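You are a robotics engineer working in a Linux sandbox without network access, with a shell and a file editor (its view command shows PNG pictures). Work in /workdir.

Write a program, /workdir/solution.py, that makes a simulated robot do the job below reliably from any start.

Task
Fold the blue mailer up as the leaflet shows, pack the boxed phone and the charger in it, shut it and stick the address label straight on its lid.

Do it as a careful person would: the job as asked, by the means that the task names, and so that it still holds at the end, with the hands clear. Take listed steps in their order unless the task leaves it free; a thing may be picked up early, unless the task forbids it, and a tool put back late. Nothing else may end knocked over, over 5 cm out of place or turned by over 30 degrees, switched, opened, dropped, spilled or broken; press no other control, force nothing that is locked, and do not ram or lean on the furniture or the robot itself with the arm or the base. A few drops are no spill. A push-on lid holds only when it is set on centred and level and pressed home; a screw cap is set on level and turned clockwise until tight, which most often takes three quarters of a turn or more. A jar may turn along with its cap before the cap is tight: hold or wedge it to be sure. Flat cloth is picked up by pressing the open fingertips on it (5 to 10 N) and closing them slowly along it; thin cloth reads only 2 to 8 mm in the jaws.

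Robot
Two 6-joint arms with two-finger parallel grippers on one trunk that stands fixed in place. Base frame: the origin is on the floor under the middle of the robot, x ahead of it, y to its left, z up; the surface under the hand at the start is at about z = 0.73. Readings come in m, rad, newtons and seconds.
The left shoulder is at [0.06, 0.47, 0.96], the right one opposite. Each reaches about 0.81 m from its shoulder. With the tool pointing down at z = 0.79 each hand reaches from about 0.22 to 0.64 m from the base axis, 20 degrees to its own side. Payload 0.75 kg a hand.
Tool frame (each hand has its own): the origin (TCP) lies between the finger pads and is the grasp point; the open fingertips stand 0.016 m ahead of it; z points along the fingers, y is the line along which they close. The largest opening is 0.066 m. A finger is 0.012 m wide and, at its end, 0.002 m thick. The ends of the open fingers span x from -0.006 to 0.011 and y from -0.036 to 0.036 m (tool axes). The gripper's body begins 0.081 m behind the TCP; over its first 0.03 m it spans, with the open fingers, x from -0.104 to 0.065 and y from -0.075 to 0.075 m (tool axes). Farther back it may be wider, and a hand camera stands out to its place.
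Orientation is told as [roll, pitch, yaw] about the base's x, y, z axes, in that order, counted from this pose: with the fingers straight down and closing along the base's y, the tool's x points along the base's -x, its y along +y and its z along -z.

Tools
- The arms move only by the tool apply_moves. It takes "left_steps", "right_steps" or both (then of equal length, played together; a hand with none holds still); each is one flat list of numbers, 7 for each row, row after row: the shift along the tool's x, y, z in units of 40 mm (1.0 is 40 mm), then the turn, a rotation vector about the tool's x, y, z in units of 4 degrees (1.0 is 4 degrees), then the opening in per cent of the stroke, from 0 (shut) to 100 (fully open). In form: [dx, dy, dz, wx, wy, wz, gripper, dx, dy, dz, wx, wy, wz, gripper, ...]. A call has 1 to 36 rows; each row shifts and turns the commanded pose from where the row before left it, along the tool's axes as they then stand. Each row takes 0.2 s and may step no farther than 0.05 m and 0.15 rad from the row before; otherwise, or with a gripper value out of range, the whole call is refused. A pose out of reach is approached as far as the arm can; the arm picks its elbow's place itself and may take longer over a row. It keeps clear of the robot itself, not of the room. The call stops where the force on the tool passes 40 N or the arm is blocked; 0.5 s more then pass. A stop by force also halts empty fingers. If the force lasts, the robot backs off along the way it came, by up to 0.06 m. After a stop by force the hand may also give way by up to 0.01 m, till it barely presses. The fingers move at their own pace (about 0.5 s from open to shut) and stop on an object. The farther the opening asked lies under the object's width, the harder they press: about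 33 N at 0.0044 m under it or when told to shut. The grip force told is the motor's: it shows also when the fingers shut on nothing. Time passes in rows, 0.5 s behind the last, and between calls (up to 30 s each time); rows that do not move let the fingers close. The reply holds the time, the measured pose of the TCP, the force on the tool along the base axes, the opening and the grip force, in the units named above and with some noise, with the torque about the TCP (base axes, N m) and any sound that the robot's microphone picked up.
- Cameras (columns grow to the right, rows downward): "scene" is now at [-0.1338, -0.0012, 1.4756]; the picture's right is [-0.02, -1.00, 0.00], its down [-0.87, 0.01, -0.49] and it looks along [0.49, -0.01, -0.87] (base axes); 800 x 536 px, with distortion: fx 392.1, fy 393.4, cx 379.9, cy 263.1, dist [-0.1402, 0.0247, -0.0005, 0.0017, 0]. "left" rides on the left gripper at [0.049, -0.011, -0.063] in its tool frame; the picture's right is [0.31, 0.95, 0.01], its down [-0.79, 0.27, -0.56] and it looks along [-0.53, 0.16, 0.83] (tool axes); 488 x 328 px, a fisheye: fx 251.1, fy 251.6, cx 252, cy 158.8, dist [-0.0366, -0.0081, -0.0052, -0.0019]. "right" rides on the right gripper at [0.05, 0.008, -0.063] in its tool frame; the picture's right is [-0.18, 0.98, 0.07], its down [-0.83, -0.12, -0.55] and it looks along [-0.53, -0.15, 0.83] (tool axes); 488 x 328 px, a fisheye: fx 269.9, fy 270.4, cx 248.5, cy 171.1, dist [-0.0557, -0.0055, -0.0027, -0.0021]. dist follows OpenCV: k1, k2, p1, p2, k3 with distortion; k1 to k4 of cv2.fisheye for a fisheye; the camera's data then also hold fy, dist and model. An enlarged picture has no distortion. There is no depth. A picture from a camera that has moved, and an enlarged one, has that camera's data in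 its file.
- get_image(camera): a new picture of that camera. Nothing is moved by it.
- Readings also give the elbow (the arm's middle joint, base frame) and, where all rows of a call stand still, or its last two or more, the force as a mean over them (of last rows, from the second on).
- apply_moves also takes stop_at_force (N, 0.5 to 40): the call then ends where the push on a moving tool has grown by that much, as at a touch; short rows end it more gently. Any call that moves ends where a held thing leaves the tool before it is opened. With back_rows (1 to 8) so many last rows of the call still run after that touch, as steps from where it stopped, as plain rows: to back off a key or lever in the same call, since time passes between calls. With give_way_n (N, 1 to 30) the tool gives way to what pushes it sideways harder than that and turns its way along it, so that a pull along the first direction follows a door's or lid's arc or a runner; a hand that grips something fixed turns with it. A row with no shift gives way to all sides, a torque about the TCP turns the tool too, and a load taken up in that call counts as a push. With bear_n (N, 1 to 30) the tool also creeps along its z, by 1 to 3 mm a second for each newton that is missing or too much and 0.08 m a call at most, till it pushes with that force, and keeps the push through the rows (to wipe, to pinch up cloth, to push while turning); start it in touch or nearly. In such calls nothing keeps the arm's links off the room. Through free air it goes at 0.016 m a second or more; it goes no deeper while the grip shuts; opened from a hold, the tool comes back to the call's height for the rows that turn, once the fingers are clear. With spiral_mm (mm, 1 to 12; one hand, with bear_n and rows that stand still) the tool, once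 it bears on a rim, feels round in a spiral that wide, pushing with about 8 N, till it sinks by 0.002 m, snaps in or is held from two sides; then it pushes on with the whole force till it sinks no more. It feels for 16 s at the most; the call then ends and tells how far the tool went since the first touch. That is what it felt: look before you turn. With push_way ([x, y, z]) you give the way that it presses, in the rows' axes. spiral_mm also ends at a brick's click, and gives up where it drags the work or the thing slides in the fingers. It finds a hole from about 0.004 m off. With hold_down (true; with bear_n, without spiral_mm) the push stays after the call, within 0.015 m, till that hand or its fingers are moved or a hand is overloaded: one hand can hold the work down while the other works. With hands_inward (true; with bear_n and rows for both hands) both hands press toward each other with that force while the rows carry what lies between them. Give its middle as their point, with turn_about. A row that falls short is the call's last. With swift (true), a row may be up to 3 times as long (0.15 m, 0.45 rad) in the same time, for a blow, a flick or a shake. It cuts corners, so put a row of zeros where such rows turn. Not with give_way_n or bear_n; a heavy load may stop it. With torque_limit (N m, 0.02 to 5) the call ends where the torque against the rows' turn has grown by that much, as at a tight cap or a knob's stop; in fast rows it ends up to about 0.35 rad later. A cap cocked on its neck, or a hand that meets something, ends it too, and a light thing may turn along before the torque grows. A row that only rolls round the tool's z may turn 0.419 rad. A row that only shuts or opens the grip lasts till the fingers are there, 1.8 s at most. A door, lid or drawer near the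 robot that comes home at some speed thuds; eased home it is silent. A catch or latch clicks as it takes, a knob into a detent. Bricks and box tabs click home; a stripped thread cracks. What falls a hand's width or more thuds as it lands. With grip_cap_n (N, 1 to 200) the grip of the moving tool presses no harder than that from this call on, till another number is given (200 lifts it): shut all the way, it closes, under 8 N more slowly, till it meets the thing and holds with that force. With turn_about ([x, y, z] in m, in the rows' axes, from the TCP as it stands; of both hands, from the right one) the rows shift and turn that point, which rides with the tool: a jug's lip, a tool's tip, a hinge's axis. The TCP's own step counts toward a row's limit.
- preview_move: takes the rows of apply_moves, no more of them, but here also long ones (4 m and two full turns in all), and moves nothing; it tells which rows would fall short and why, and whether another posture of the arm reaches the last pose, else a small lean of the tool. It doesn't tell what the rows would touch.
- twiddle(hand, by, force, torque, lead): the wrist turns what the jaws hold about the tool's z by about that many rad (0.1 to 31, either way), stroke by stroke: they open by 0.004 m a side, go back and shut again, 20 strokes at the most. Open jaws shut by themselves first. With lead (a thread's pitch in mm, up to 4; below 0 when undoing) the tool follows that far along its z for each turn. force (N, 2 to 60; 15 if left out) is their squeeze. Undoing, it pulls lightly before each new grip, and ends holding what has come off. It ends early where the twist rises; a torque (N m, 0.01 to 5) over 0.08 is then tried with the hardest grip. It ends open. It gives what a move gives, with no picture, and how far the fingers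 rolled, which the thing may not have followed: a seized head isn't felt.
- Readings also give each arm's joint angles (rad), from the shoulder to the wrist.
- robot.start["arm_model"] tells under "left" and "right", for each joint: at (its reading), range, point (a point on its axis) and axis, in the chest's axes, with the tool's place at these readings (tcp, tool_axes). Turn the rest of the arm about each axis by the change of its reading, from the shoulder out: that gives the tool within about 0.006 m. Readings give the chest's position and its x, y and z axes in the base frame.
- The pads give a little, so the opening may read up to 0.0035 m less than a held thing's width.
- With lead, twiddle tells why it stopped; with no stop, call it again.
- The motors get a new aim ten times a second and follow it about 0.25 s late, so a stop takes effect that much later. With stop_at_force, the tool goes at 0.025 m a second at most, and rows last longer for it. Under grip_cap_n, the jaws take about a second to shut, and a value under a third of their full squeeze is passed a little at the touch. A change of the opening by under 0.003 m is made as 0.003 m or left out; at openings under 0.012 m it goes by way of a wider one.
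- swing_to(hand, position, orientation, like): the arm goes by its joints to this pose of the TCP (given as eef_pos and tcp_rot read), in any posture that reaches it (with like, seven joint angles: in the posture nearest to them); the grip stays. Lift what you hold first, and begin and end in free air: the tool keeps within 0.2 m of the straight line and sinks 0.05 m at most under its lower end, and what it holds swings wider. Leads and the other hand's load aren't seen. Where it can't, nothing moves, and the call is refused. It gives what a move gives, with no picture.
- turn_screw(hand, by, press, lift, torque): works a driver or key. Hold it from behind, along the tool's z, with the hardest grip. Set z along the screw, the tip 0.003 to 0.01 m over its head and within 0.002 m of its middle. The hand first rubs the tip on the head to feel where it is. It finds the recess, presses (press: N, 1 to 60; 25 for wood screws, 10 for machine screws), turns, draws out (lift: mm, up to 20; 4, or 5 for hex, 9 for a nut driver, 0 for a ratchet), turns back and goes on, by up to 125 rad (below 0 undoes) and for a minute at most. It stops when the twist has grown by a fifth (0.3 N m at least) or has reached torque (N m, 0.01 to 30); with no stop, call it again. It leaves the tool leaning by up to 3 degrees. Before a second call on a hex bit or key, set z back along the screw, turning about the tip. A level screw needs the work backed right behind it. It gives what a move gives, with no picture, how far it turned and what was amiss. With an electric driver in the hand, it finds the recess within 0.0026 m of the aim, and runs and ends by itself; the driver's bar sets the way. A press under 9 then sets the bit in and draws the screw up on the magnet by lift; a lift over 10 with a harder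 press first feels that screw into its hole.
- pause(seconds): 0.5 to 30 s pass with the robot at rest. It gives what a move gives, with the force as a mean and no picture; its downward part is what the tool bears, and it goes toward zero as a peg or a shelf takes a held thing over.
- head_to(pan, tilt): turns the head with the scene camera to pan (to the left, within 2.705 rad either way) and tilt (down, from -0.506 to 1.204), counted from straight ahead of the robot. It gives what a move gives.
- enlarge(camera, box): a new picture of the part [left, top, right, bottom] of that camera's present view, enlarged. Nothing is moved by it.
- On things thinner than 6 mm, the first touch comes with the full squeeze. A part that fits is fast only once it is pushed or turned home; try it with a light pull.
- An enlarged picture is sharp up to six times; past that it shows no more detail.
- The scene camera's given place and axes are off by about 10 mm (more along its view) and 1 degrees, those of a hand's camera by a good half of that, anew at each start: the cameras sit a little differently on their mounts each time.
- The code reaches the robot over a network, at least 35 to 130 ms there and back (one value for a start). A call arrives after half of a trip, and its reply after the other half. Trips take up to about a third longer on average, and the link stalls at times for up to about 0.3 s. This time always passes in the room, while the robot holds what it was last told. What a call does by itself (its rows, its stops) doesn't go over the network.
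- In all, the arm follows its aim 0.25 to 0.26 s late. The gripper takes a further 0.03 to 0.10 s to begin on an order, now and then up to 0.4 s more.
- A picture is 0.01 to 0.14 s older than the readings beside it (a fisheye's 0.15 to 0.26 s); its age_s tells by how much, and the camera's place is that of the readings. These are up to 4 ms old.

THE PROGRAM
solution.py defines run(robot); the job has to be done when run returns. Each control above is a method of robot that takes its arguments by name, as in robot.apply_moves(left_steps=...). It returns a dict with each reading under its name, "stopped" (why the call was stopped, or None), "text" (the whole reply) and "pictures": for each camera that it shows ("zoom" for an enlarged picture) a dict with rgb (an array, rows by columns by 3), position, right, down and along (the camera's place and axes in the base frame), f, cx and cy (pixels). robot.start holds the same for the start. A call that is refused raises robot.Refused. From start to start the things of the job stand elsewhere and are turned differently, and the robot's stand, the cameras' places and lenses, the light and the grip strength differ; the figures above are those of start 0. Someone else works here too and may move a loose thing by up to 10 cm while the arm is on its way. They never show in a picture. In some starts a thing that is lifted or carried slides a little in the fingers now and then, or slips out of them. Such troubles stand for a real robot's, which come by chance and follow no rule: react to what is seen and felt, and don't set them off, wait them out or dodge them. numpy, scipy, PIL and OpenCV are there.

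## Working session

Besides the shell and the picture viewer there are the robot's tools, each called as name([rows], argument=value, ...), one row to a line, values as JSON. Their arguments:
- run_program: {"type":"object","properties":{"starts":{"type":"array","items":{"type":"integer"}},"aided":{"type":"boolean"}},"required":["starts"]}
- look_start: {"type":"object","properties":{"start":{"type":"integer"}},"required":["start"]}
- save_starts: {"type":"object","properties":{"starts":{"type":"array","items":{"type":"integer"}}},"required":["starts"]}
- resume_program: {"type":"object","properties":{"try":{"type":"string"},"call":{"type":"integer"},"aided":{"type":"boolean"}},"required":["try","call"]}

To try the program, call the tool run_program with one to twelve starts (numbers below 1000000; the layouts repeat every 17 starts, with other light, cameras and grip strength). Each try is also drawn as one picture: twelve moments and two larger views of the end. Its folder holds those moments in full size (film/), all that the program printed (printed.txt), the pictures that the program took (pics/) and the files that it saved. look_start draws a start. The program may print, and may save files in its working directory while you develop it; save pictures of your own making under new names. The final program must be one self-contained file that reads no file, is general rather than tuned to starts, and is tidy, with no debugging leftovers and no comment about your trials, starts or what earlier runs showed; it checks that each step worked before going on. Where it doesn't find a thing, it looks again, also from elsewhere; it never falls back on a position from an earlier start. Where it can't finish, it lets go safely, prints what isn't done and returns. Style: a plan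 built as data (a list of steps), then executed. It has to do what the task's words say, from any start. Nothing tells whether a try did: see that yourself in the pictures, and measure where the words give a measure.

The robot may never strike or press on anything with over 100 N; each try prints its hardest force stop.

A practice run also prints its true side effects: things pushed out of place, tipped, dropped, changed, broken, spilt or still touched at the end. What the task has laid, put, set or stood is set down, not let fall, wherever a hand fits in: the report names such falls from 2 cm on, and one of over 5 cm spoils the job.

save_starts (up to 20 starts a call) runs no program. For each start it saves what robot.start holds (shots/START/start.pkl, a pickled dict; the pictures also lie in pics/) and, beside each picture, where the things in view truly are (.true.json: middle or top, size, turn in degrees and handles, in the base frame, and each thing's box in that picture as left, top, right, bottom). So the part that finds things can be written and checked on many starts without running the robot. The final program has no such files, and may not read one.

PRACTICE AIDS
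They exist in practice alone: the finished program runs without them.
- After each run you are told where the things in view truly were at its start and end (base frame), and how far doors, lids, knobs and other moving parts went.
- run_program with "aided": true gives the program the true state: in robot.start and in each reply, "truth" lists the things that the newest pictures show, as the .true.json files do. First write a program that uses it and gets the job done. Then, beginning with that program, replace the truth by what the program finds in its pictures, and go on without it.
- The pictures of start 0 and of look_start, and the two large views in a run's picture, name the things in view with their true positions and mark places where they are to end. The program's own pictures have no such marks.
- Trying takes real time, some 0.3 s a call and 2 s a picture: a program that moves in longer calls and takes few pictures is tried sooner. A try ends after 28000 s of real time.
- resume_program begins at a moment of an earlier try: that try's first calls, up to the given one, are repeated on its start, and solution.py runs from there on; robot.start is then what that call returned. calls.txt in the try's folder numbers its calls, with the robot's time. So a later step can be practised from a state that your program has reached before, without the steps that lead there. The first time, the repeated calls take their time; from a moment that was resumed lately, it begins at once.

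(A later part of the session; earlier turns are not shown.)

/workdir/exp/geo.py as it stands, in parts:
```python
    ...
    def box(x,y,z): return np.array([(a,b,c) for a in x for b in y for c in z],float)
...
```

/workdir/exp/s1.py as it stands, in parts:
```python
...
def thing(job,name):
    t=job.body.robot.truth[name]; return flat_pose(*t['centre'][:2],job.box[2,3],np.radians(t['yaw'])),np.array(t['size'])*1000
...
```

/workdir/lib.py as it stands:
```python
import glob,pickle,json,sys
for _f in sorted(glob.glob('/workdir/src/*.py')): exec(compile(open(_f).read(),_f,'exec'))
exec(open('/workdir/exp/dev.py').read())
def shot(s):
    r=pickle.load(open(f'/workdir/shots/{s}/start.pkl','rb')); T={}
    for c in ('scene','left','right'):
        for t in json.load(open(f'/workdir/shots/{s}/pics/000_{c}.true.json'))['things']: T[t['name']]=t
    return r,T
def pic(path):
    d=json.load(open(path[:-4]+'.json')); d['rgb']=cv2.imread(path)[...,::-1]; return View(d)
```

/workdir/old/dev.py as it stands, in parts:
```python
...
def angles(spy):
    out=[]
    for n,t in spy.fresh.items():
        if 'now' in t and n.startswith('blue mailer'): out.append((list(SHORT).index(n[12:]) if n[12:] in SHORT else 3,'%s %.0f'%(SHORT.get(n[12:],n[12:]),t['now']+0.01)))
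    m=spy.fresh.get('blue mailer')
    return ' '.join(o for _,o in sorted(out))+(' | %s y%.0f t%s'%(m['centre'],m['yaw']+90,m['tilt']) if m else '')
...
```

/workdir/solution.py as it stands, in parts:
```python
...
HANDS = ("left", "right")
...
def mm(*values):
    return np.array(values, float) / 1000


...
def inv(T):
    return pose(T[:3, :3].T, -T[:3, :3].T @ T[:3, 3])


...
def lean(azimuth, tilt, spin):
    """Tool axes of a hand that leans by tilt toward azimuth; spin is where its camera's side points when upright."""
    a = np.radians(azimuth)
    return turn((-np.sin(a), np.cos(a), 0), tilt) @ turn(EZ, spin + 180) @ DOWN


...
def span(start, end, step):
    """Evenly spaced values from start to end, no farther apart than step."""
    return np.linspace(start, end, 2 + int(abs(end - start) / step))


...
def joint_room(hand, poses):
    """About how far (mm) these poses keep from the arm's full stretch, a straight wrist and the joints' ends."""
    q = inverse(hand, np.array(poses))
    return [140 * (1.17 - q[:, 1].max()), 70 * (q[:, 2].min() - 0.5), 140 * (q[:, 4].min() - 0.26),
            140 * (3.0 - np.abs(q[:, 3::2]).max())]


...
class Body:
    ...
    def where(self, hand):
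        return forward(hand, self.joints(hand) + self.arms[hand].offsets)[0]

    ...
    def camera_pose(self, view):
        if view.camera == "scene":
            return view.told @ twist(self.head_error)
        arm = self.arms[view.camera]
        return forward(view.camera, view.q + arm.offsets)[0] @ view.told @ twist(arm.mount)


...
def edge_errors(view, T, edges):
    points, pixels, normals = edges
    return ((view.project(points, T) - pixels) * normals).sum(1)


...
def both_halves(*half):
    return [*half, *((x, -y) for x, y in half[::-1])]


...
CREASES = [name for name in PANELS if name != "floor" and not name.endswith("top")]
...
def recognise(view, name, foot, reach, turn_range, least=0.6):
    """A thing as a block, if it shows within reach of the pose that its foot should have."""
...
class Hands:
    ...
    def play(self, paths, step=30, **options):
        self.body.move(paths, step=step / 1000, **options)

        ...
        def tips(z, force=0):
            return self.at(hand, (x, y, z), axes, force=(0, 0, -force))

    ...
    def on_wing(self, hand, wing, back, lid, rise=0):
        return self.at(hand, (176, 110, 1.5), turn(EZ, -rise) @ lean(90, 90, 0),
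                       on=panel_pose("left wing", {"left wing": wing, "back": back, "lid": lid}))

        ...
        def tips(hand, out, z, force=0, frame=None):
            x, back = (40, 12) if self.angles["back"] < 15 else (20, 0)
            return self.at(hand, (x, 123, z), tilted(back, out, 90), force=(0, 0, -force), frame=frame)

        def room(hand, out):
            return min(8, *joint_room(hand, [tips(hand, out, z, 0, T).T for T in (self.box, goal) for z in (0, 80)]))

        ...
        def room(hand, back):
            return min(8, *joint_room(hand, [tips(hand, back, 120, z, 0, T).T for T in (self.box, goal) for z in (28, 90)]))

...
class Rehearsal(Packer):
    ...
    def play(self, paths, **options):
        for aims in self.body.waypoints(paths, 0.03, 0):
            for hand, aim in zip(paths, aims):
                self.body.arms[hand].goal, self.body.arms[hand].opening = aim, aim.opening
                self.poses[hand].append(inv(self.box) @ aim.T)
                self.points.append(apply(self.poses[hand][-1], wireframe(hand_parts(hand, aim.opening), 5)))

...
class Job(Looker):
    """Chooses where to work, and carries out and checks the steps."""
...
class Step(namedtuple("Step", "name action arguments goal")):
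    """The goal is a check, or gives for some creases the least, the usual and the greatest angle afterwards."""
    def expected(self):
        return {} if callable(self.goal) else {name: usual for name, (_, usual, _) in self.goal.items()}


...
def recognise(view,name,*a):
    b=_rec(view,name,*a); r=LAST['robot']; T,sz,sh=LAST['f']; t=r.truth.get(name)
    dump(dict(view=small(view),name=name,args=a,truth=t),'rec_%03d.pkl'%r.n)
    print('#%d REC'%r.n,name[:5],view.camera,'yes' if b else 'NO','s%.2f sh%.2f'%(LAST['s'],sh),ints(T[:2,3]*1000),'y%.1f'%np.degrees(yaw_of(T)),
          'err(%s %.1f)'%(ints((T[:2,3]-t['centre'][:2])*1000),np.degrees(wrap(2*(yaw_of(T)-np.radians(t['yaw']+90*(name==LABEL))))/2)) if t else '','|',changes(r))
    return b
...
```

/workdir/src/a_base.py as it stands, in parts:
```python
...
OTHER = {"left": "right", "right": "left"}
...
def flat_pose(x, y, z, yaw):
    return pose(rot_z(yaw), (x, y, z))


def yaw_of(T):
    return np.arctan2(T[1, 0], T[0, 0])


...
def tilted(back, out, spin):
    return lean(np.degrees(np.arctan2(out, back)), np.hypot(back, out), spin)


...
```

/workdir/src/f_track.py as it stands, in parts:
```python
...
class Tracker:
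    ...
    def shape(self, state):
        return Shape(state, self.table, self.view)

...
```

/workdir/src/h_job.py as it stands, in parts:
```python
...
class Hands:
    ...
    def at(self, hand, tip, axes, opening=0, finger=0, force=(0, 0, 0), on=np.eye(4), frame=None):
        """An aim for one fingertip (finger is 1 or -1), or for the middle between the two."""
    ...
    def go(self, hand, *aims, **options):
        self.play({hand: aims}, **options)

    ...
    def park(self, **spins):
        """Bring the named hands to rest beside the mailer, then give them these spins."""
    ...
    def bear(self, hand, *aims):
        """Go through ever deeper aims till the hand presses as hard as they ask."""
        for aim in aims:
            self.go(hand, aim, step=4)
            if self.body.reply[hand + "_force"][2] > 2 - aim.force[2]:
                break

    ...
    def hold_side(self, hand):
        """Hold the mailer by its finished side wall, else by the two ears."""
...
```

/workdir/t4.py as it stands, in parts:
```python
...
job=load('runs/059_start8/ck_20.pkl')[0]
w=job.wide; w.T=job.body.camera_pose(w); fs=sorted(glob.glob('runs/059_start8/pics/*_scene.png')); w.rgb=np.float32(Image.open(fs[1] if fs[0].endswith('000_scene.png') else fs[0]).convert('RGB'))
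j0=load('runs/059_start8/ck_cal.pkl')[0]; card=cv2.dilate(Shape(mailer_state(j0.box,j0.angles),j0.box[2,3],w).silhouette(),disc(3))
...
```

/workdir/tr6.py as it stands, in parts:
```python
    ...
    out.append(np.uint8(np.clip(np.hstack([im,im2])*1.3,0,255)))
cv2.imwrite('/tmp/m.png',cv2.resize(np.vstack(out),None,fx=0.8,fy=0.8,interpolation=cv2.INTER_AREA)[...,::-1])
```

View /workdir/runs/085_start24/film.png

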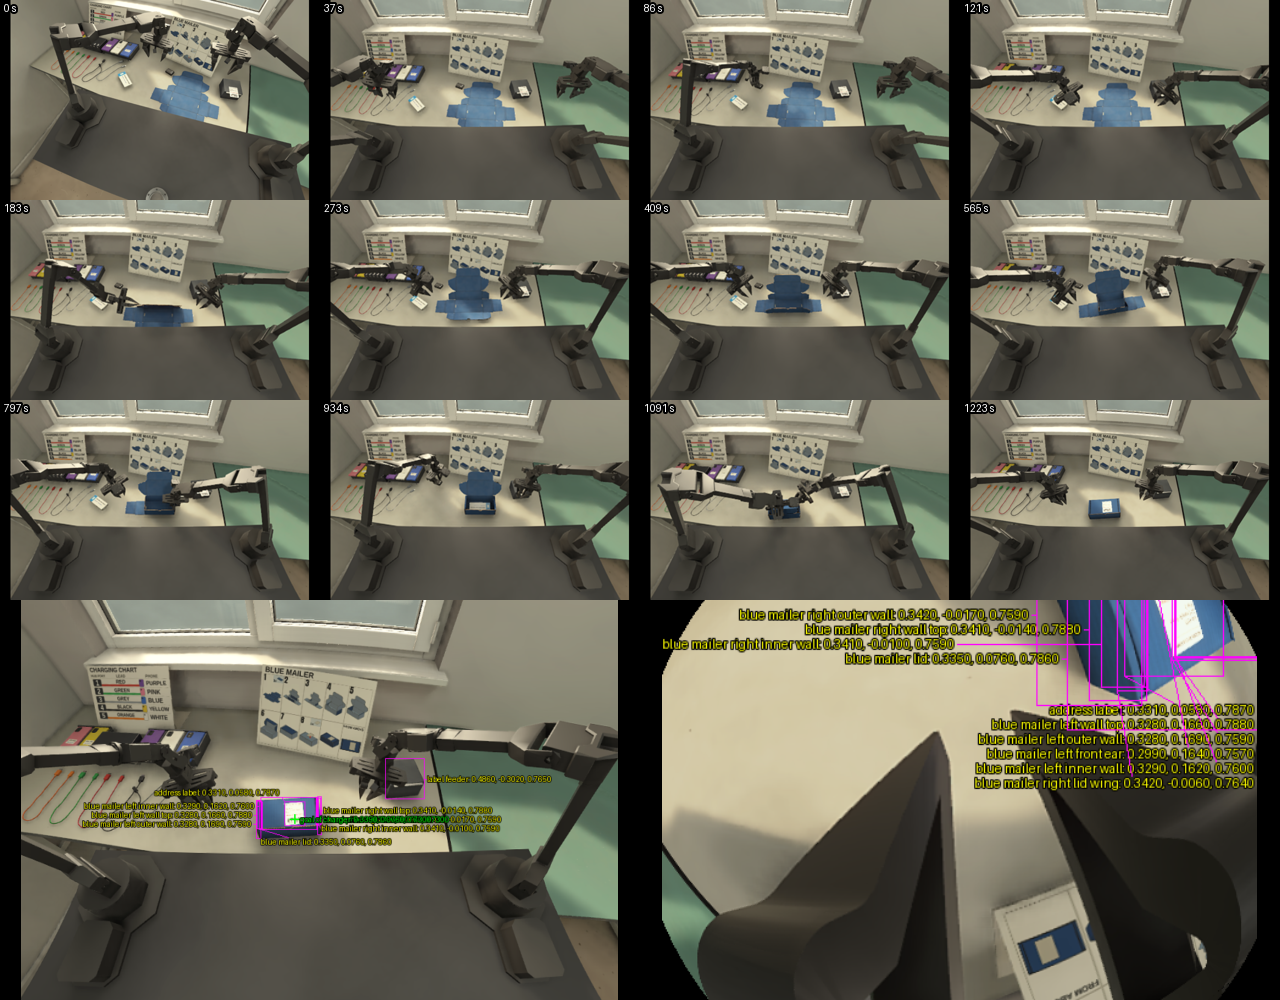

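```bash
cd /workdir && cat > leaf.py <<'EOF'
import cv2,glob,numpy as np
ref=cv2.imread('runs/081_start27/pics/005_scene.png'); up=lambda i:cv2.resize(i,None,fx=2,fy=2,interpolation=cv2.INTER_CUBIC)
ref=up(ref[58:196,312:496]); sift=cv2.SIFT_create(); k0,d0=sift.detectAndCompute(ref,None); out=[]
for d in sorted(glob.glob('runs/08[15]_start*')+glob.glob('runs/078_start*')):
    fs=sorted(glob.glob(d+'/pics/*_scene.png'))
    if len(fs)<2: continue
    im=up(cv2.imread(fs[1])); k,dd=sift.detectAndCompute(im,None)
    m=[a for a,b in cv2.BFMatcher().knnMatch(d0,dd,k=2) if a.distance<.75*b.distance]
    if len(m)<10: continue
    H,_=cv2.findHomography(np.float32([k[a.trainIdx].pt for a in m]),np.float32([k0[a.queryIdx].pt for a in m]),cv2.RANSAC,3)
    w=cv2.warpPerspective(im,H,ref.shape[1::-1]); cv2.putText(w,d[14:],(250,22),0,.7,(0,0,255),2); out.append(w)
out=out[:25]; out+=[0*ref]*(-len(out)%5)
cv2.imwrite('/tmp/m.png',np.vstack([np.hstack(out[i:i+5]) for i in range(0,len(out),5)]))
EOF
python3 leaf.py; ./ed <<'EOF'
sub('h','''        self.go(hand, *[self.at(hand, (-10, 88.5, z), tilted(-8, 5, 210), 2, force=(0, 0, -force))
                        for z, force in ((80, 0), (62, 0), (61, 16), (61, 16), (61, 16), (62, 0), (80, 0))], step=6)
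''','''        self.go(hand, on_top(80), on_top(67), step=6)
        self.bear(hand, *[on_top(z, 16) for z in (64, 62.5, 61)])
        self.go(hand, on_top(64), on_top(80), step=6)
''')
sub('h','''        self.hold_side(OTHER[hand])
        self.park(**{hand: 180})
        outer, roll =''','''        def on_top(z, force=0):
            return self.at(hand, (-10, 88.5, z), tilted(-8, 5, 210), 2, force=(0, 0, -force))

        self.hold_side(OTHER[hand])
        self.park(**{hand: 180})
        outer, roll =''')
sub('i','''        """Where to aim so that the label comes to lie in this frame, however it sits in the fingers."""
''','''        """Where to aim for the label to lie in this frame: it may sit askew in the fingers, and turns as it lands."""
''')
sub('i','flat_pose(*label.T[:2, 3], 0, yaw_of(label.T)))','flat_pose(*label.T[:2, 3], 0, yaw_of(label.T) + np.radians(1.8)))')
EOF
grep -h "REC addre" runs/085*/out.txt | awk '{print $1,$5,$6,$7,$10,$11,$12,$13}' | paste - - - - - - - | cut -c1-330 | awk -F'\t' '{print $4," | ",$5}'
```

```text
#424 yes s0.68 sh0.93 y2.7 err(1 6 -3.3)  |  #443 yes s1.00 sh1.00 y6.5 err(-3 5 -0.5)
#34 yes s0.90 sh0.95 y40.8 err(-5 4 -0.2)  |  #424 yes s0.93 sh0.95 y40.8 err(-5 4 -0.2)
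#34 yes s0.95 sh1.00 y-2.8 err(7 5 0.2)  |  #415 yes s0.95 sh1.00 y-2.8 err(7 5 0.2)
#34 yes s0.94 sh0.97 y-23.0 err(6 5 1.0)  |  #51 yes s0.92 sh0.97 y-23.0 err(6 5 1.0)
#471 yes s1.00 sh1.00 y8.9 err(2 3 0.9)  |  #33 yes s0.92 sh0.95 y-18.8 err(2 4 0.2)
#457 yes s1.00 sh1.00 y8.6 err(0 1 0.6)  |  #33 yes s0.97 sh1.00 y-16.7 err(-9 -1 -0.7)
#448 yes s1.00 sh1.00 y5.9 err(-5 -2 -1.1)  |  #33 yes s0.98 sh1.00 y-16.6 err(-10 0 -0.6)
#447 yes s1.00 sh1.00 y2.9 err(-6 -2 -1.1)  |  #33 yes s0.97 sh1.00 y-24.1 err(-6 4 -0.1)
#473 yes s1.00 sh1.00 y3.2 err(-6 1 0.2)  |  #33 yes s0.91 sh1.00 y-24.9 err(0 3 0.1)
#465 yes s0.99 sh1.00 y2.9 err(-2 1 -0.1)  |  
```

View /tmp/m.png

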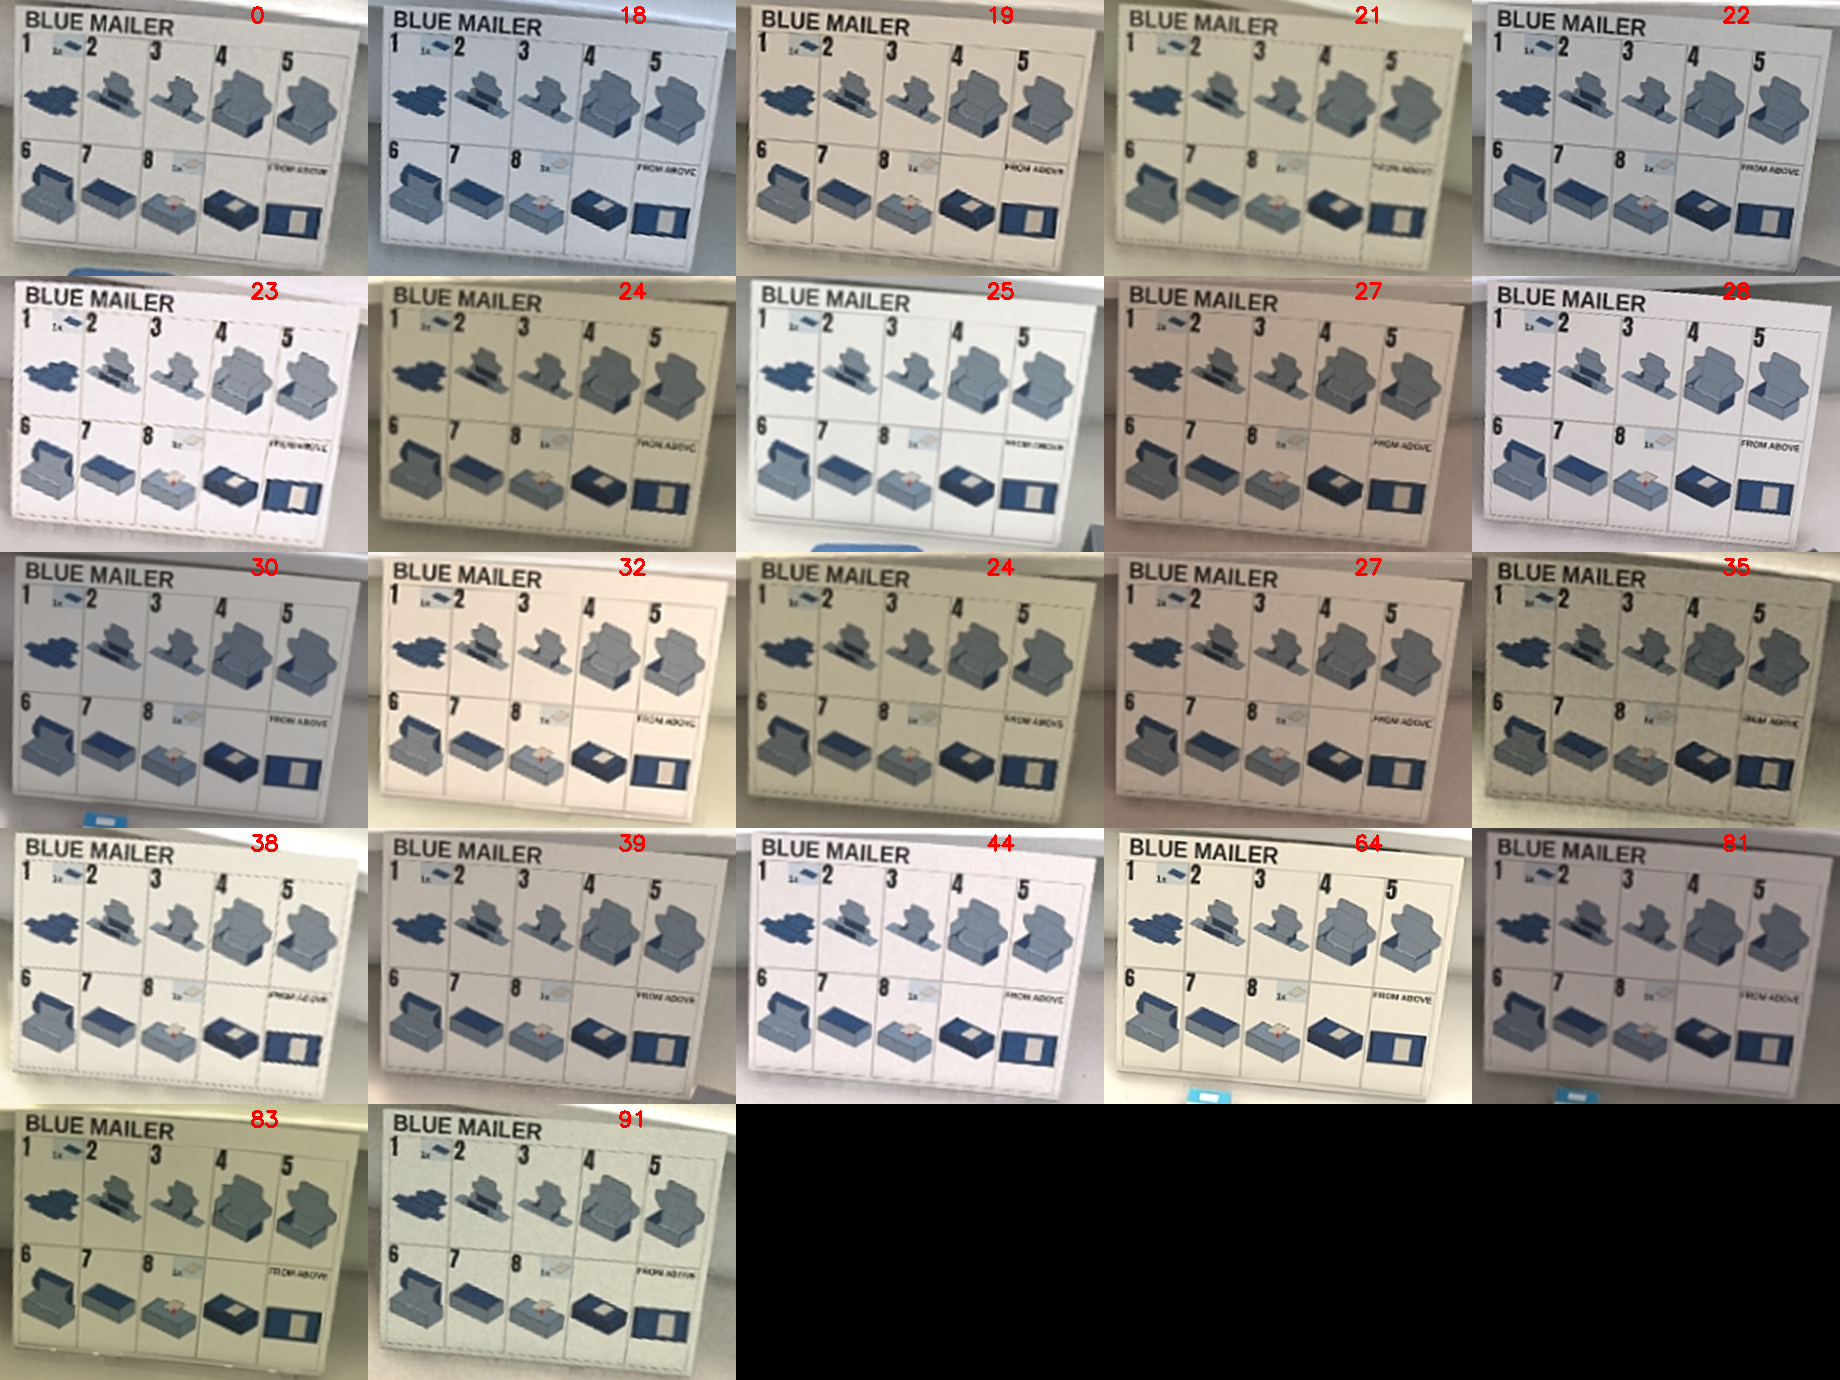

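```bash
cd /workdir && awk 'length>120{print FILENAME":"FNR":"length": "$0}' src/*.py; cat src/*.py > /tmp/final.py; python3 - <<'EOF'
import ast,re,collections
src=open('/tmp/final.py').read(); t=ast.parse(src)
names=collections.Counter(re.findall(r'[A-Za-z_]\w*',src))
for n in ast.walk(t):
    if isinstance(n,(ast.FunctionDef,ast.ClassDef)) and names[n.name]<2: print('unused',n.name)
    if isinstance(n,ast.Name) and isinstance(n.ctx,ast.Store) and names[n.id]<2: print('unused var',n.id)
    if isinstance(n,ast.FunctionDef):
        used={x.id for x in ast.walk(n) if isinstance(x,ast.Name) and isinstance(x.ctx,ast.Load)}
        for x in ast.walk(n):
            if isinstance(x,ast.Name) and isinstance(x.ctx,ast.Store) and x.id not in used and x.id!='_': print('unused local',n.name,x.id)
print(len(src),len(src.splitlines()))
EOF
```

```text
src/d_blank.py:152:125:         misfits = [np.abs(edge_errors(view, inv(blank) @ body.camera_pose(view), edges)).mean() for view, edges in sightings]
src/e_panels.py:13:122:         "front": ("floor", (-51.5, 0), EY, both_halves((-99, 0), (-102.2, 7.8), (-110, 11), (-110, 90), (-51.5, 90))[1:]),
src/e_panels.py:28:122:     return {name: (parent, mm(*pivot, 1.5), axis, mm(*corners)) for name, (parent, pivot, axis, corners) in table.items()}
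src/f_track.py:162:122:         spread = np.array([20, 20, 8] + [25 if name in changed else 0.1 if name in known else 5 if abs(angle) > 5 else 1.5
src/g_things.py:61:124:         score = np.where((np.abs(places[..., :2]) <= reach).all(-1), 0.75 * np.mean(sides, 0) + 0.25 * np.min(sides, 0), -1)
src/h_job.py:132:123:         self.go(other, *[self.on_wing(other, -lid / 4.5, back, lid + 2, 35) for back in span(self.angles["back"], 88, 12)],
src/h_job.py:135:127:         self.go(hand, *[self.on_ears(hand, 8, opening) for opening in (40, 20, 8, 8, 8)], self.on_ears(hand, 4, 8, 12), step=4)
src/h_job.py:150:124:         self.go(hand, self.at(hand, (90, 200, 125), lean(65, 25, 15), 44), self.at(hand, place - 55 * axes[:, 2], axes, 44))
src/h_job.py:212:124:             return min(8, *joint_room(hand, [tips(hand, back, 120, z, 0, T).T for T in (self.box, goal) for z in (28, 90)]))
src/h_job.py:260:121:         self.go("left", *[jaws(angle, 3, 15, 57, 54) for angle in (-3, -3, -3, *span(-3, 1, 0.3))], grip={"left": 0.054},
src/h_job.py:522:122:             return self.at("left", (rear + front) / 2 - up * axes[:, 2], axes, opening, force=(0, 0, -3 * (opening < 60)))
src/i_look.py:46:122:             self.play({hand: [self.at(hand, tip, lean(azimuth, tilt, spin), 66, frame=middle)] for hand in HANDS}, rest=2)
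src/i_look.py:98:124:         return recognise(view, name, flat_pose(*thing.T[:2, 3], self.box[2, 3], yaw_of(thing.T)), (0.012, 0.012), 10, least)
src/i_look.py:119:125:         grid = np.stack(np.meshgrid(np.arange(0.25, 0.66, 0.002), np.arange(0.25, 0.56, 0.002), self.box[2, 3]), -1)[:, :, 0]
src/j_plan.py:71:122:         """The pose for the mailer, within an unhindered push from this one, that leaves the rehearsed steps most room."""
src/j_plan.py:207:123: PREPARATION = [Step("find the mailer", Job.survey, (), {}), Step("find the things and make room", Job.clear_table, (), {})]
unused run
unused local prepare attempt
105206 2124
```

```bash
cd /workdir && ./ed <<'EOF'
sub('d','''        misfits = [np.abs(edge_errors(view, inv(blank) @ body.camera_pose(view), edges)).mean() for view, edges in sightings]
''','''        misfits = [np.abs(edge_errors(view, inv(blank) @ body.camera_pose(view), edges)).mean()
                   for view, edges in sightings]
''')
sub('e','''EY, both_halves((-99, 0), (-102.2''','''EY,
                  both_halves((-99, 0), (-102.2''')
sub('e','''mm(*corners)) for name, (parent''','''mm(*corners))
            for name, (parent''')
sub('f','''        spread = np.array([20, 20, 8] + [25 if name in changed else 0.1 if name in known else 5 if abs(angle) > 5 else 1.5
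                                         for name, angle in zip(CREASES, expected[3:])])
''','''        spread = np.r_[20, 20, 8, [25 if name in changed else 0.1 if name in known else 5 if abs(angle) > 5 else 1.5
                                   for name, angle in zip(CREASES, expected[3:])]]
''')
sub('g','''        score = np.where((np.abs(places[..., :2]) <= reach).all(-1), 0.75 * np.mean(sides, 0) + 0.25 * np.min(sides, 0), -1)
''','''        within = (np.abs(places[..., :2]) <= reach).all(-1)
        score = np.where(within, 0.75 * np.mean(sides, 0) + 0.25 * np.min(sides, 0), -1)
''')
sub('h','''        self.go(other, *[self.on_wing(other, -lid / 4.5, back, lid + 2, 35) for back in span(self.angles["back"], 88, 12)],
                step=8)
''','''        way = span(self.angles["back"], 88, 12)
        self.go(other, *[self.on_wing(other, -lid / 4.5, back, lid + 2, 35) for back in way], step=8)
''')
sub('h','''for opening in (40, 20, 8, 8, 8)], self.on_ears''','''for opening in (40, 20, 8, 8, 8)],
                self.on_ears''')
sub('h','''lean(65, 25, 15), 44), self.at''','''lean(65, 25, 15), 44),
                self.at''')
sub('h','''            return min(8, *joint_room(hand, [tips(hand, back, 120, z, 0, T).T for T in (self.box, goal) for z in (28, 90)]))
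''','''            poses = [tips(hand, back, 120, z, 0, T).T for T in (self.box, goal) for z in (28, 90)]
            return min(8, *joint_room(hand, poses))
''')
sub('h','''0.3))], grip={"left": 0.054},
                grip_cap_n=9)''','''0.3))],
                grip={"left": 0.054}, grip_cap_n=9)''')
sub('h','''axes, opening, force=(0, 0, -3 * (opening < 60)))''','''axes, opening,
                           force=(0, 0, -3 * (opening < 60)))''')
sub('i','''            self.play({hand: [self.at(hand, tip, lean(azimuth, tilt, spin), 66, frame=middle)] for hand in HANDS}, rest=2)
''','''            axes = lean(azimuth, tilt, spin)
            self.play({hand: [self.at(hand, tip, axes, 66, frame=middle)] for hand in HANDS}, rest=2)
''')
sub('i','''        return recognise(view, name, flat_pose(*thing.T[:2, 3], self.box[2, 3], yaw_of(thing.T)), (0.012, 0.012), 10, least)
''','''        foot = flat_pose(*thing.T[:2, 3], self.box[2, 3], yaw_of(thing.T))
        return recognise(view, name, foot, (0.012, 0.012), 10, least)
''')
sub('i','''        grid = np.stack(np.meshgrid(np.arange(0.25, 0.66, 0.002), np.arange(0.25, 0.56, 0.002), self.box[2, 3]), -1)[:, :, 0]
''','''        xs, ys = np.arange(0.25, 0.66, 0.002), np.arange(0.25, 0.56, 0.002)
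        grid = np.stack(np.meshgrid(xs, ys, self.box[2, 3]), -1)[:, :, 0]
''')
sub('j','''"""The pose for the mailer, within an unhindered push from this one, that leaves the rehearsed steps most room."""''','''"""The mailer's pose, an unhindered push away from this one, that leaves the rehearsed steps most room."""''')
sub('j','''PREPARATION = [Step("find the mailer", Job.survey, (), {}), Step("find the things''','''PREPARATION = [Step("find the mailer", Job.survey, (), {}),
               Step("find the things''')
sub('j','''        for attempt in range(3):
            try:
                return step.action(self)''','''        for _ in range(3):
            try:
                return step.action(self)''')
EOF
awk 'length>120' src/*.py | wc -l; cat src/*.py > solution.py; python3 -c "import solution; print(len(solution.PLAN))"; cp -r src old/src_086; cat dryall.sh; timeout 500 python3 dry.py 3 2>&1 | tail -5
```

```text
0
7
#!/bin/bash
cd /workdir
(OMP_NUM_THREADS=1 python3 dry.py 0 1 2 3 4 5 6 7 8 $1 > /tmp/d0.txt 2>&1 & OMP_NUM_THREADS=1 python3 dry.py 9 10 11 12 13 14 15 16 $1 > /tmp/d9.txt 2>&1; wait); cat /tmp/d0.txt /tmp/d9.txt | grep -v "^ pose.*| $\|WARN\|cpu" | cut -c1-150
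python3 -c "
import cv2,numpy as np
cv2.imwrite('pics/m.png',cv2.resize(np.vstack([cv2.imread('pics/dry0.png'),cv2.imread('pics/dry9.png')]),None,fx=.75,fy=.75,interpolation=cv2.INTER_AREA))"
  File "<string>", line 7, in _tracker
  File "/workdir/src/i_look.py", line 64, in tracker
    pixels = self.wide.project(apply(self.box, card_points(self.angles)))
             ^^^^^^^^^^^^^^^^^
AttributeError: 'NoneType' object has no attribute 'project'
```

run_program(starts=[102,103,104,105,106,107,108,109,110,111,112,113])

```text
start 102: the program ran to its end; ended at 1223 s after 452 calls; force stops 0; side effects: none; picture: runs/086_start102/film.png
truly, at the start (base frame, m): blue mailer middle [0.317, -0.063, 0.732], turned -87.0 degrees; boxed phone middle [0.469, 0.3, 0.739], turned -59.0 degrees; blue mailer inside top [0.321, -0.062, 0.733], turned -87.0 degrees; charger middle [0.259, 0.244, 0.738], turned 174.0 degrees; address label middle [0.404, -0.347, 0.805], turned -83.0 degrees; blue mailer left inner wall middle [0.306, 0.125, 0.732], turned to -0.0 degrees (shut 90.0, open 0.0); blue mailer left wall top middle [0.308, 0.093, 0.732], turned to -0.0 degrees (shut 90.0, open 0.0); blue mailer left outer wall middle [0.31, 0.06, 0.732], turned to -0.0 degrees (shut 90.0, open 0.0); blue mailer left back ear middle [0.39, 0.054, 0.732], turned to 0.0 degrees (shut 90.0, open 0.0); blue mailer left front ear middle [0.231, 0.045, 0.732], turned to -0.0 degrees (shut 90.0, open 0.0); blue mailer left lid wing middle [0.472, 0.05, 0.732], turned to 0.0 degrees (shut 90.0, open 0.0); blue mailer right outer wall middle [0.324, -0.185, 0.732], turned to -0.0 degrees (shut 90.0, open 0.0); blue mailer right wall top middle [0.326, -0.218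, 0.732], turned to -0.0 degrees (shut 90.0, open 0.0); blue mailer right back ear middle [0.403, -0.17, 0.732], turned to 0.0 degrees (shut 90.0, open 0.0); blue mailer right front ear middle [0.244, -0.18, 0.732], turned to -0.0 degrees (shut 90.0, open 0.0); blue mailer right inner wall middle [0.328, -0.25, 0.732], turned to -0.0 degrees (shut 90.0, open 0.0)
truly, at the end (base frame, m): blue mailer middle [0.348, 0.048, 0.732], turned -88.0 degrees; blue mailer inside top [0.352, 0.049, 0.733], turned -88.0 degrees; charger middle [0.352, 0.039, 0.758], turned 90.0 degrees; address label middle [0.349, 0.031, 0.79], turned -87.0 degrees; blue mailer right wall top middle [0.352, -0.042, 0.791], turned to 89.5 degrees (shut 90.0, open 0.0); blue mailer left wall top middle [0.345, 0.139, 0.791], turned to 91.7 degrees (shut 90.0, open 0.0); blue mailer right outer wall middle [0.352, -0.045, 0.761], turned to 89.5 degrees (shut 90.0, open 0.0); blue mailer left outer wall middle [0.345, 0.142, 0.761], turned to 89.5 degrees (shut 90.0, open 0.0); blue mailer right front ear middle [0.323, -0.043, 0.76], turned to 89.4 degrees (shut 90.0, open 0.0); blue mailer left front ear middle [0.315, 0.137, 0.76], turned to 89.4 degrees (shut 90.0, open 0.0); blue mailer right inner wall middle [0.352, -0.038, 0.762], turned to 89.8 degrees (shut 90.0, open 0.0); blue mailer right lid wing middle [0.353, -0.033, 0.767], turned to 89.8 degrees (shut 90.0, open 0.0); blue mailer left inner wall middle [0.345, 0.135, 0.762], turned to 87.6 degrees (shut 90.0, open 0.0); blue mailer left lid wing middle [0.346, 0.13, 0.767], turned to 90.5 degrees (shut 90.0, open 0.0); label feeder middle [0.449, -0.342, 0.768], turned -83.0 degrees; blue mailer lid middle [0.349, 0.048, 0.788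], turned to 91.5 degrees (shut 90.0, open 0.0)
truly, parts that move: blue mailer left inner wall turns from 90 (shut) to 0 (open) degrees: -0 at the start, -0 to 110.7 on the way, 87.6 at the end; blue mailer left wall top turns from 90 (shut) to 0 (open) degrees: -0 at the start, -0 to 99.1 on the way, 91.7 at the end; blue mailer left outer wall turns from 90 (shut) to 0 (open) degrees: -0 at the start, -0.1 to 90.5 on the way, 89.5 at the end; blue mailer left back ear turns from 90 (shut) to 0 (open) degrees: 0 at the start, -7.4 to 168.9 on the way, 89.5 at the end; blue mailer left front ear turns from 90 (shut) to 0 (open) degrees: -0 at the start, -16.5 to 170.2 on the way, 89.4 at the end; blue mailer left lid wing turns from 90 (shut) to 0 (open) degrees: 0 at the start, -16.5 to 156.6 on the way, 90.5 at the end; blue mailer right outer wall turns from 90 (shut) to 0 (open) degrees: -0 at the start, -0 to 90.4 on the way, 89.5 at the end; blue mailer right wall top turns from 90 (shut) to 0 (open) degrees: -0 at the start, -0 to 93.8 on the way, 89.5 at the end
The mailer is packed, shut and labelled.

start 103: the program ran to its end; ended at 1280 s after 482 calls; force stops 0; side effects: none; picture: runs/086_start103/film.png
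truly, at the start (base frame, m): blue mailer middle [0.324, -0.037, 0.734], turned -94.0 degrees; boxed phone middle [0.395, 0.352, 0.741], turned -53.0 degrees; blue mailer inside top [0.328, -0.037, 0.736], turned -94.0 degrees; charger middle [0.27, 0.309, 0.742], turned -124.0 degrees; address label middle [0.507, -0.308, 0.808], turned -49.0 degrees; blue mailer left inner wall middle [0.336, 0.151, 0.734], turned to -0.0 degrees (shut 90.0, open 0.0); blue mailer left wall top middle [0.334, 0.119, 0.734], turned to -0.0 degrees (shut 90.0, open 0.0); blue mailer left outer wall middle [0.332, 0.086, 0.734], turned to -0.0 degrees (shut 90.0, open 0.0); blue mailer left back ear middle [0.411, 0.071, 0.734], turned to 0.0 degrees (shut 90.0, open 0.0); blue mailer right outer wall middle [0.317, -0.159, 0.734], turned to -0.0 degrees (shut 90.0, open 0.0); blue mailer right back ear middle [0.397, -0.154, 0.734], turned to 0.0 degrees (shut 90.0, open 0.0); blue mailer back wall middle [0.405, -0.042, 0.734], turned to -0.0 degrees (shut 90.0, open 0.0); blue mailer right wall top middle [0.314, -0.192, 0.734], turned to -0.0 degrees (shut 90.0, open 0.0); blue mailer right front ear middle [0.238, -0.144, 0.734], turned to -0.0 degrees (shut 90.0, open 0.0); blue mailer left front ear middle [0.252, 0.081, 0.734], turned to -0.0 degrees (shut 90.0, open 0.0); blue mailer front wall middle [0.244, -0.031, 0.734], turned to 0.0 degrees (shut 90.0, open 0.0)
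truly, at the end (base frame, m): blue mailer middle [0.336, 0.088, 0.734], turned -84.0 degrees; charger middle [0.344, 0.077, 0.762], turned 94.0 degrees; address label middle [0.335, 0.068, 0.793], turned -83.0 degrees; blue mailer left wall top middle [0.327, 0.178, 0.793], turned to 92.4 degrees (shut 90.0, open 0.0); blue mailer right wall top middle [0.346, -0.002, 0.793], turned to 92.1 degrees (shut 90.0, open 0.0); blue mailer left outer wall middle [0.326, 0.181, 0.764], turned to 89.5 degrees (shut 90.0, open 0.0); blue mailer left front ear middle [0.297, 0.174, 0.763], turned to 89.4 degrees (shut 90.0, open 0.0); blue mailer right outer wall middle [0.347, -0.005, 0.764], turned to 89.6 degrees (shut 90.0, open 0.0); blue mailer left lid wing middle [0.329, 0.17, 0.77], turned to 89.5 degrees (shut 90.0, open 0.0); blue mailer left inner wall middle [0.327, 0.174, 0.765], turned to 86.9 degrees (shut 90.0, open 0.0); blue mailer right front ear middle [0.317, -0.005, 0.763], turned to 89.7 degrees (shut 90.0, open 0.0); blue mailer right lid wing middle [0.346, 0.006, 0.77], turned to 89.0 degrees (shut 90.0, open 0.0); blue mailer right inner wall middle [0.346, 0.002, 0.765], turned to 87.2 degrees (shut 90.0, open 0.0); blue mailer lid middle [0.337, 0.088, 0.791], turned to 91.4 degrees (shut 90.0, open 0.0); blue mailer tuck flap middle [0.288, 0.083, 0.763], turned to 88.2 degrees (shut 90.0, open 0.0); blue mailer front wall middle [0.285, 0.082, 0.764], turned to 89.3 degrees (shut 90.0, open 0.0)
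truly, parts that move: blue mailer left inner wall turns from 90 (shut) to 0 (open) degrees: -0 at the start, -0 to 110.4 on the way, 86.9 at the end; blue mailer left wall top turns from 90 (shut) to 0 (open) degrees: -0 at the start, -0 to 99.4 on the way, 92.4 at the end; blue mailer left outer wall turns from 90 (shut) to 0 (open) degrees: -0 at the start, -0.1 to 90.4 on the way, 89.5 at the end; blue mailer left back ear turns from 90 (shut) to 0 (open) degrees: 0 at the start, -7.5 to 162.7 on the way, 89.5 at the end; blue mailer right outer wall turns from 90 (shut) to 0 (open) degrees: -0 at the start, -0 to 90.5 on the way, 89.6 at the end; blue mailer right back ear turns from 90 (shut) to 0 (open) degrees: 0 at the start, -1.2 to 170.3 on the way, 90 at the end; blue mailer back wall turns from 90 (shut) to 0 (open) degrees: -0 at the start, -0 to 109.9 on the way, 91.2 at the end; blue mailer right wall top turns from 90 (shut) to 0 (open) degrees: -0 at the start, -0 to 94.4 on the way, 92.1 at the end
find the things and make room: the boxed phone has been moved
The mailer is packed, shut and labelled.

start 104: the program ran to its end; ended at 1279 s after 473 calls; force stops 0; side effects: none; picture: runs/086_start104/film.png
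truly, at the start (base frame, m): blue mailer middle [0.351, -0.075, 0.733], turned -105.0 degrees; boxed phone middle [0.492, 0.336, 0.74], turned -8.0 degrees; blue mailer inside top [0.354, -0.076, 0.735], turned -105.0 degrees; charger middle [0.286, 0.322, 0.741], turned -132.0 degrees; address label middle [0.458, -0.343, 0.807], turned -114.0 degrees; blue mailer right outer wall middle [0.318, -0.194, 0.733], turned to -0.0 degrees (shut 90.0, open 0.0); blue mailer front wall middle [0.273, -0.054, 0.733], turned to 0.0 degrees (shut 90.0, open 0.0); blue mailer back wall middle [0.429, -0.097, 0.733], turned to -0.0 degrees (shut 90.0, open 0.0); blue mailer right front ear middle [0.244, -0.163, 0.733], turned to -0.0 degrees (shut 90.0, open 0.0); blue mailer right back ear middle [0.398, -0.205, 0.733], turned to 0.0 degrees (shut 90.0, open 0.0); blue mailer right wall top middle [0.31, -0.226, 0.733], turned to -0.0 degrees (shut 90.0, open 0.0); blue mailer right inner wall middle [0.301, -0.256, 0.733], turned to -0.0 degrees (shut 90.0, open 0.0); blue mailer lid middle [0.505, -0.117, 0.733], turned to -0.0 degrees (shut 90.0, open 0.0); blue mailer left outer wall middle [0.383, 0.043, 0.733], turned to -0.0 degrees (shut 90.0, open 0.0); blue mailer right lid wing middle [0.478, -0.217, 0.733], turned to 0.0 degrees (shut 90.0, open 0.0); blue mailer left front ear middle [0.303, 0.054, 0.733], turned to -0.0 degrees (shut 90.0, open 0.0)
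truly, at the end (base frame, m): blue mailer middle [0.338, 0.045, 0.733], turned -88.0 degrees; charger middle [0.343, 0.039, 0.761], turned 88.0 degrees; address label middle [0.337, 0.028, 0.792], turned -88.0 degrees; blue mailer right wall top middle [0.341, -0.045, 0.792], turned to 92.4 degrees (shut 90.0, open 0.0); blue mailer left wall top middle [0.334, 0.136, 0.792], turned to 87.7 degrees (shut 90.0, open 0.0); blue mailer right outer wall middle [0.341, -0.048, 0.763], turned to 89.5 degrees (shut 90.0, open 0.0); blue mailer left outer wall middle [0.334, 0.139, 0.763], turned to 89.5 degrees (shut 90.0, open 0.0); blue mailer right front ear middle [0.312, -0.046, 0.762], turned to 89.5 degrees (shut 90.0, open 0.0); blue mailer left front ear middle [0.305, 0.134, 0.762], turned to 89.4 degrees (shut 90.0, open 0.0); blue mailer right lid wing middle [0.342, -0.037, 0.769], turned to 89.0 degrees (shut 90.0, open 0.0); blue mailer right inner wall middle [0.341, -0.041, 0.763], turned to 86.9 degrees (shut 90.0, open 0.0); blue mailer left inner wall middle [0.335, 0.132, 0.764], turned to 91.6 degrees (shut 90.0, open 0.0); blue mailer left lid wing middle [0.336, 0.127, 0.769], turned to 92.5 degrees (shut 90.0, open 0.0); blue mailer lid middle [0.338, 0.045, 0.79], turned to 91.5 degrees (shut 90.0, open 0.0); blue mailer front wall middle [0.286, 0.044, 0.763], turned to 89.3 degrees (shut 90.0, open 0.0); blue mailer tuck flap middle [0.289, 0.044, 0.762], turned to 88.1 degrees (shut 90.0, open 0.0)
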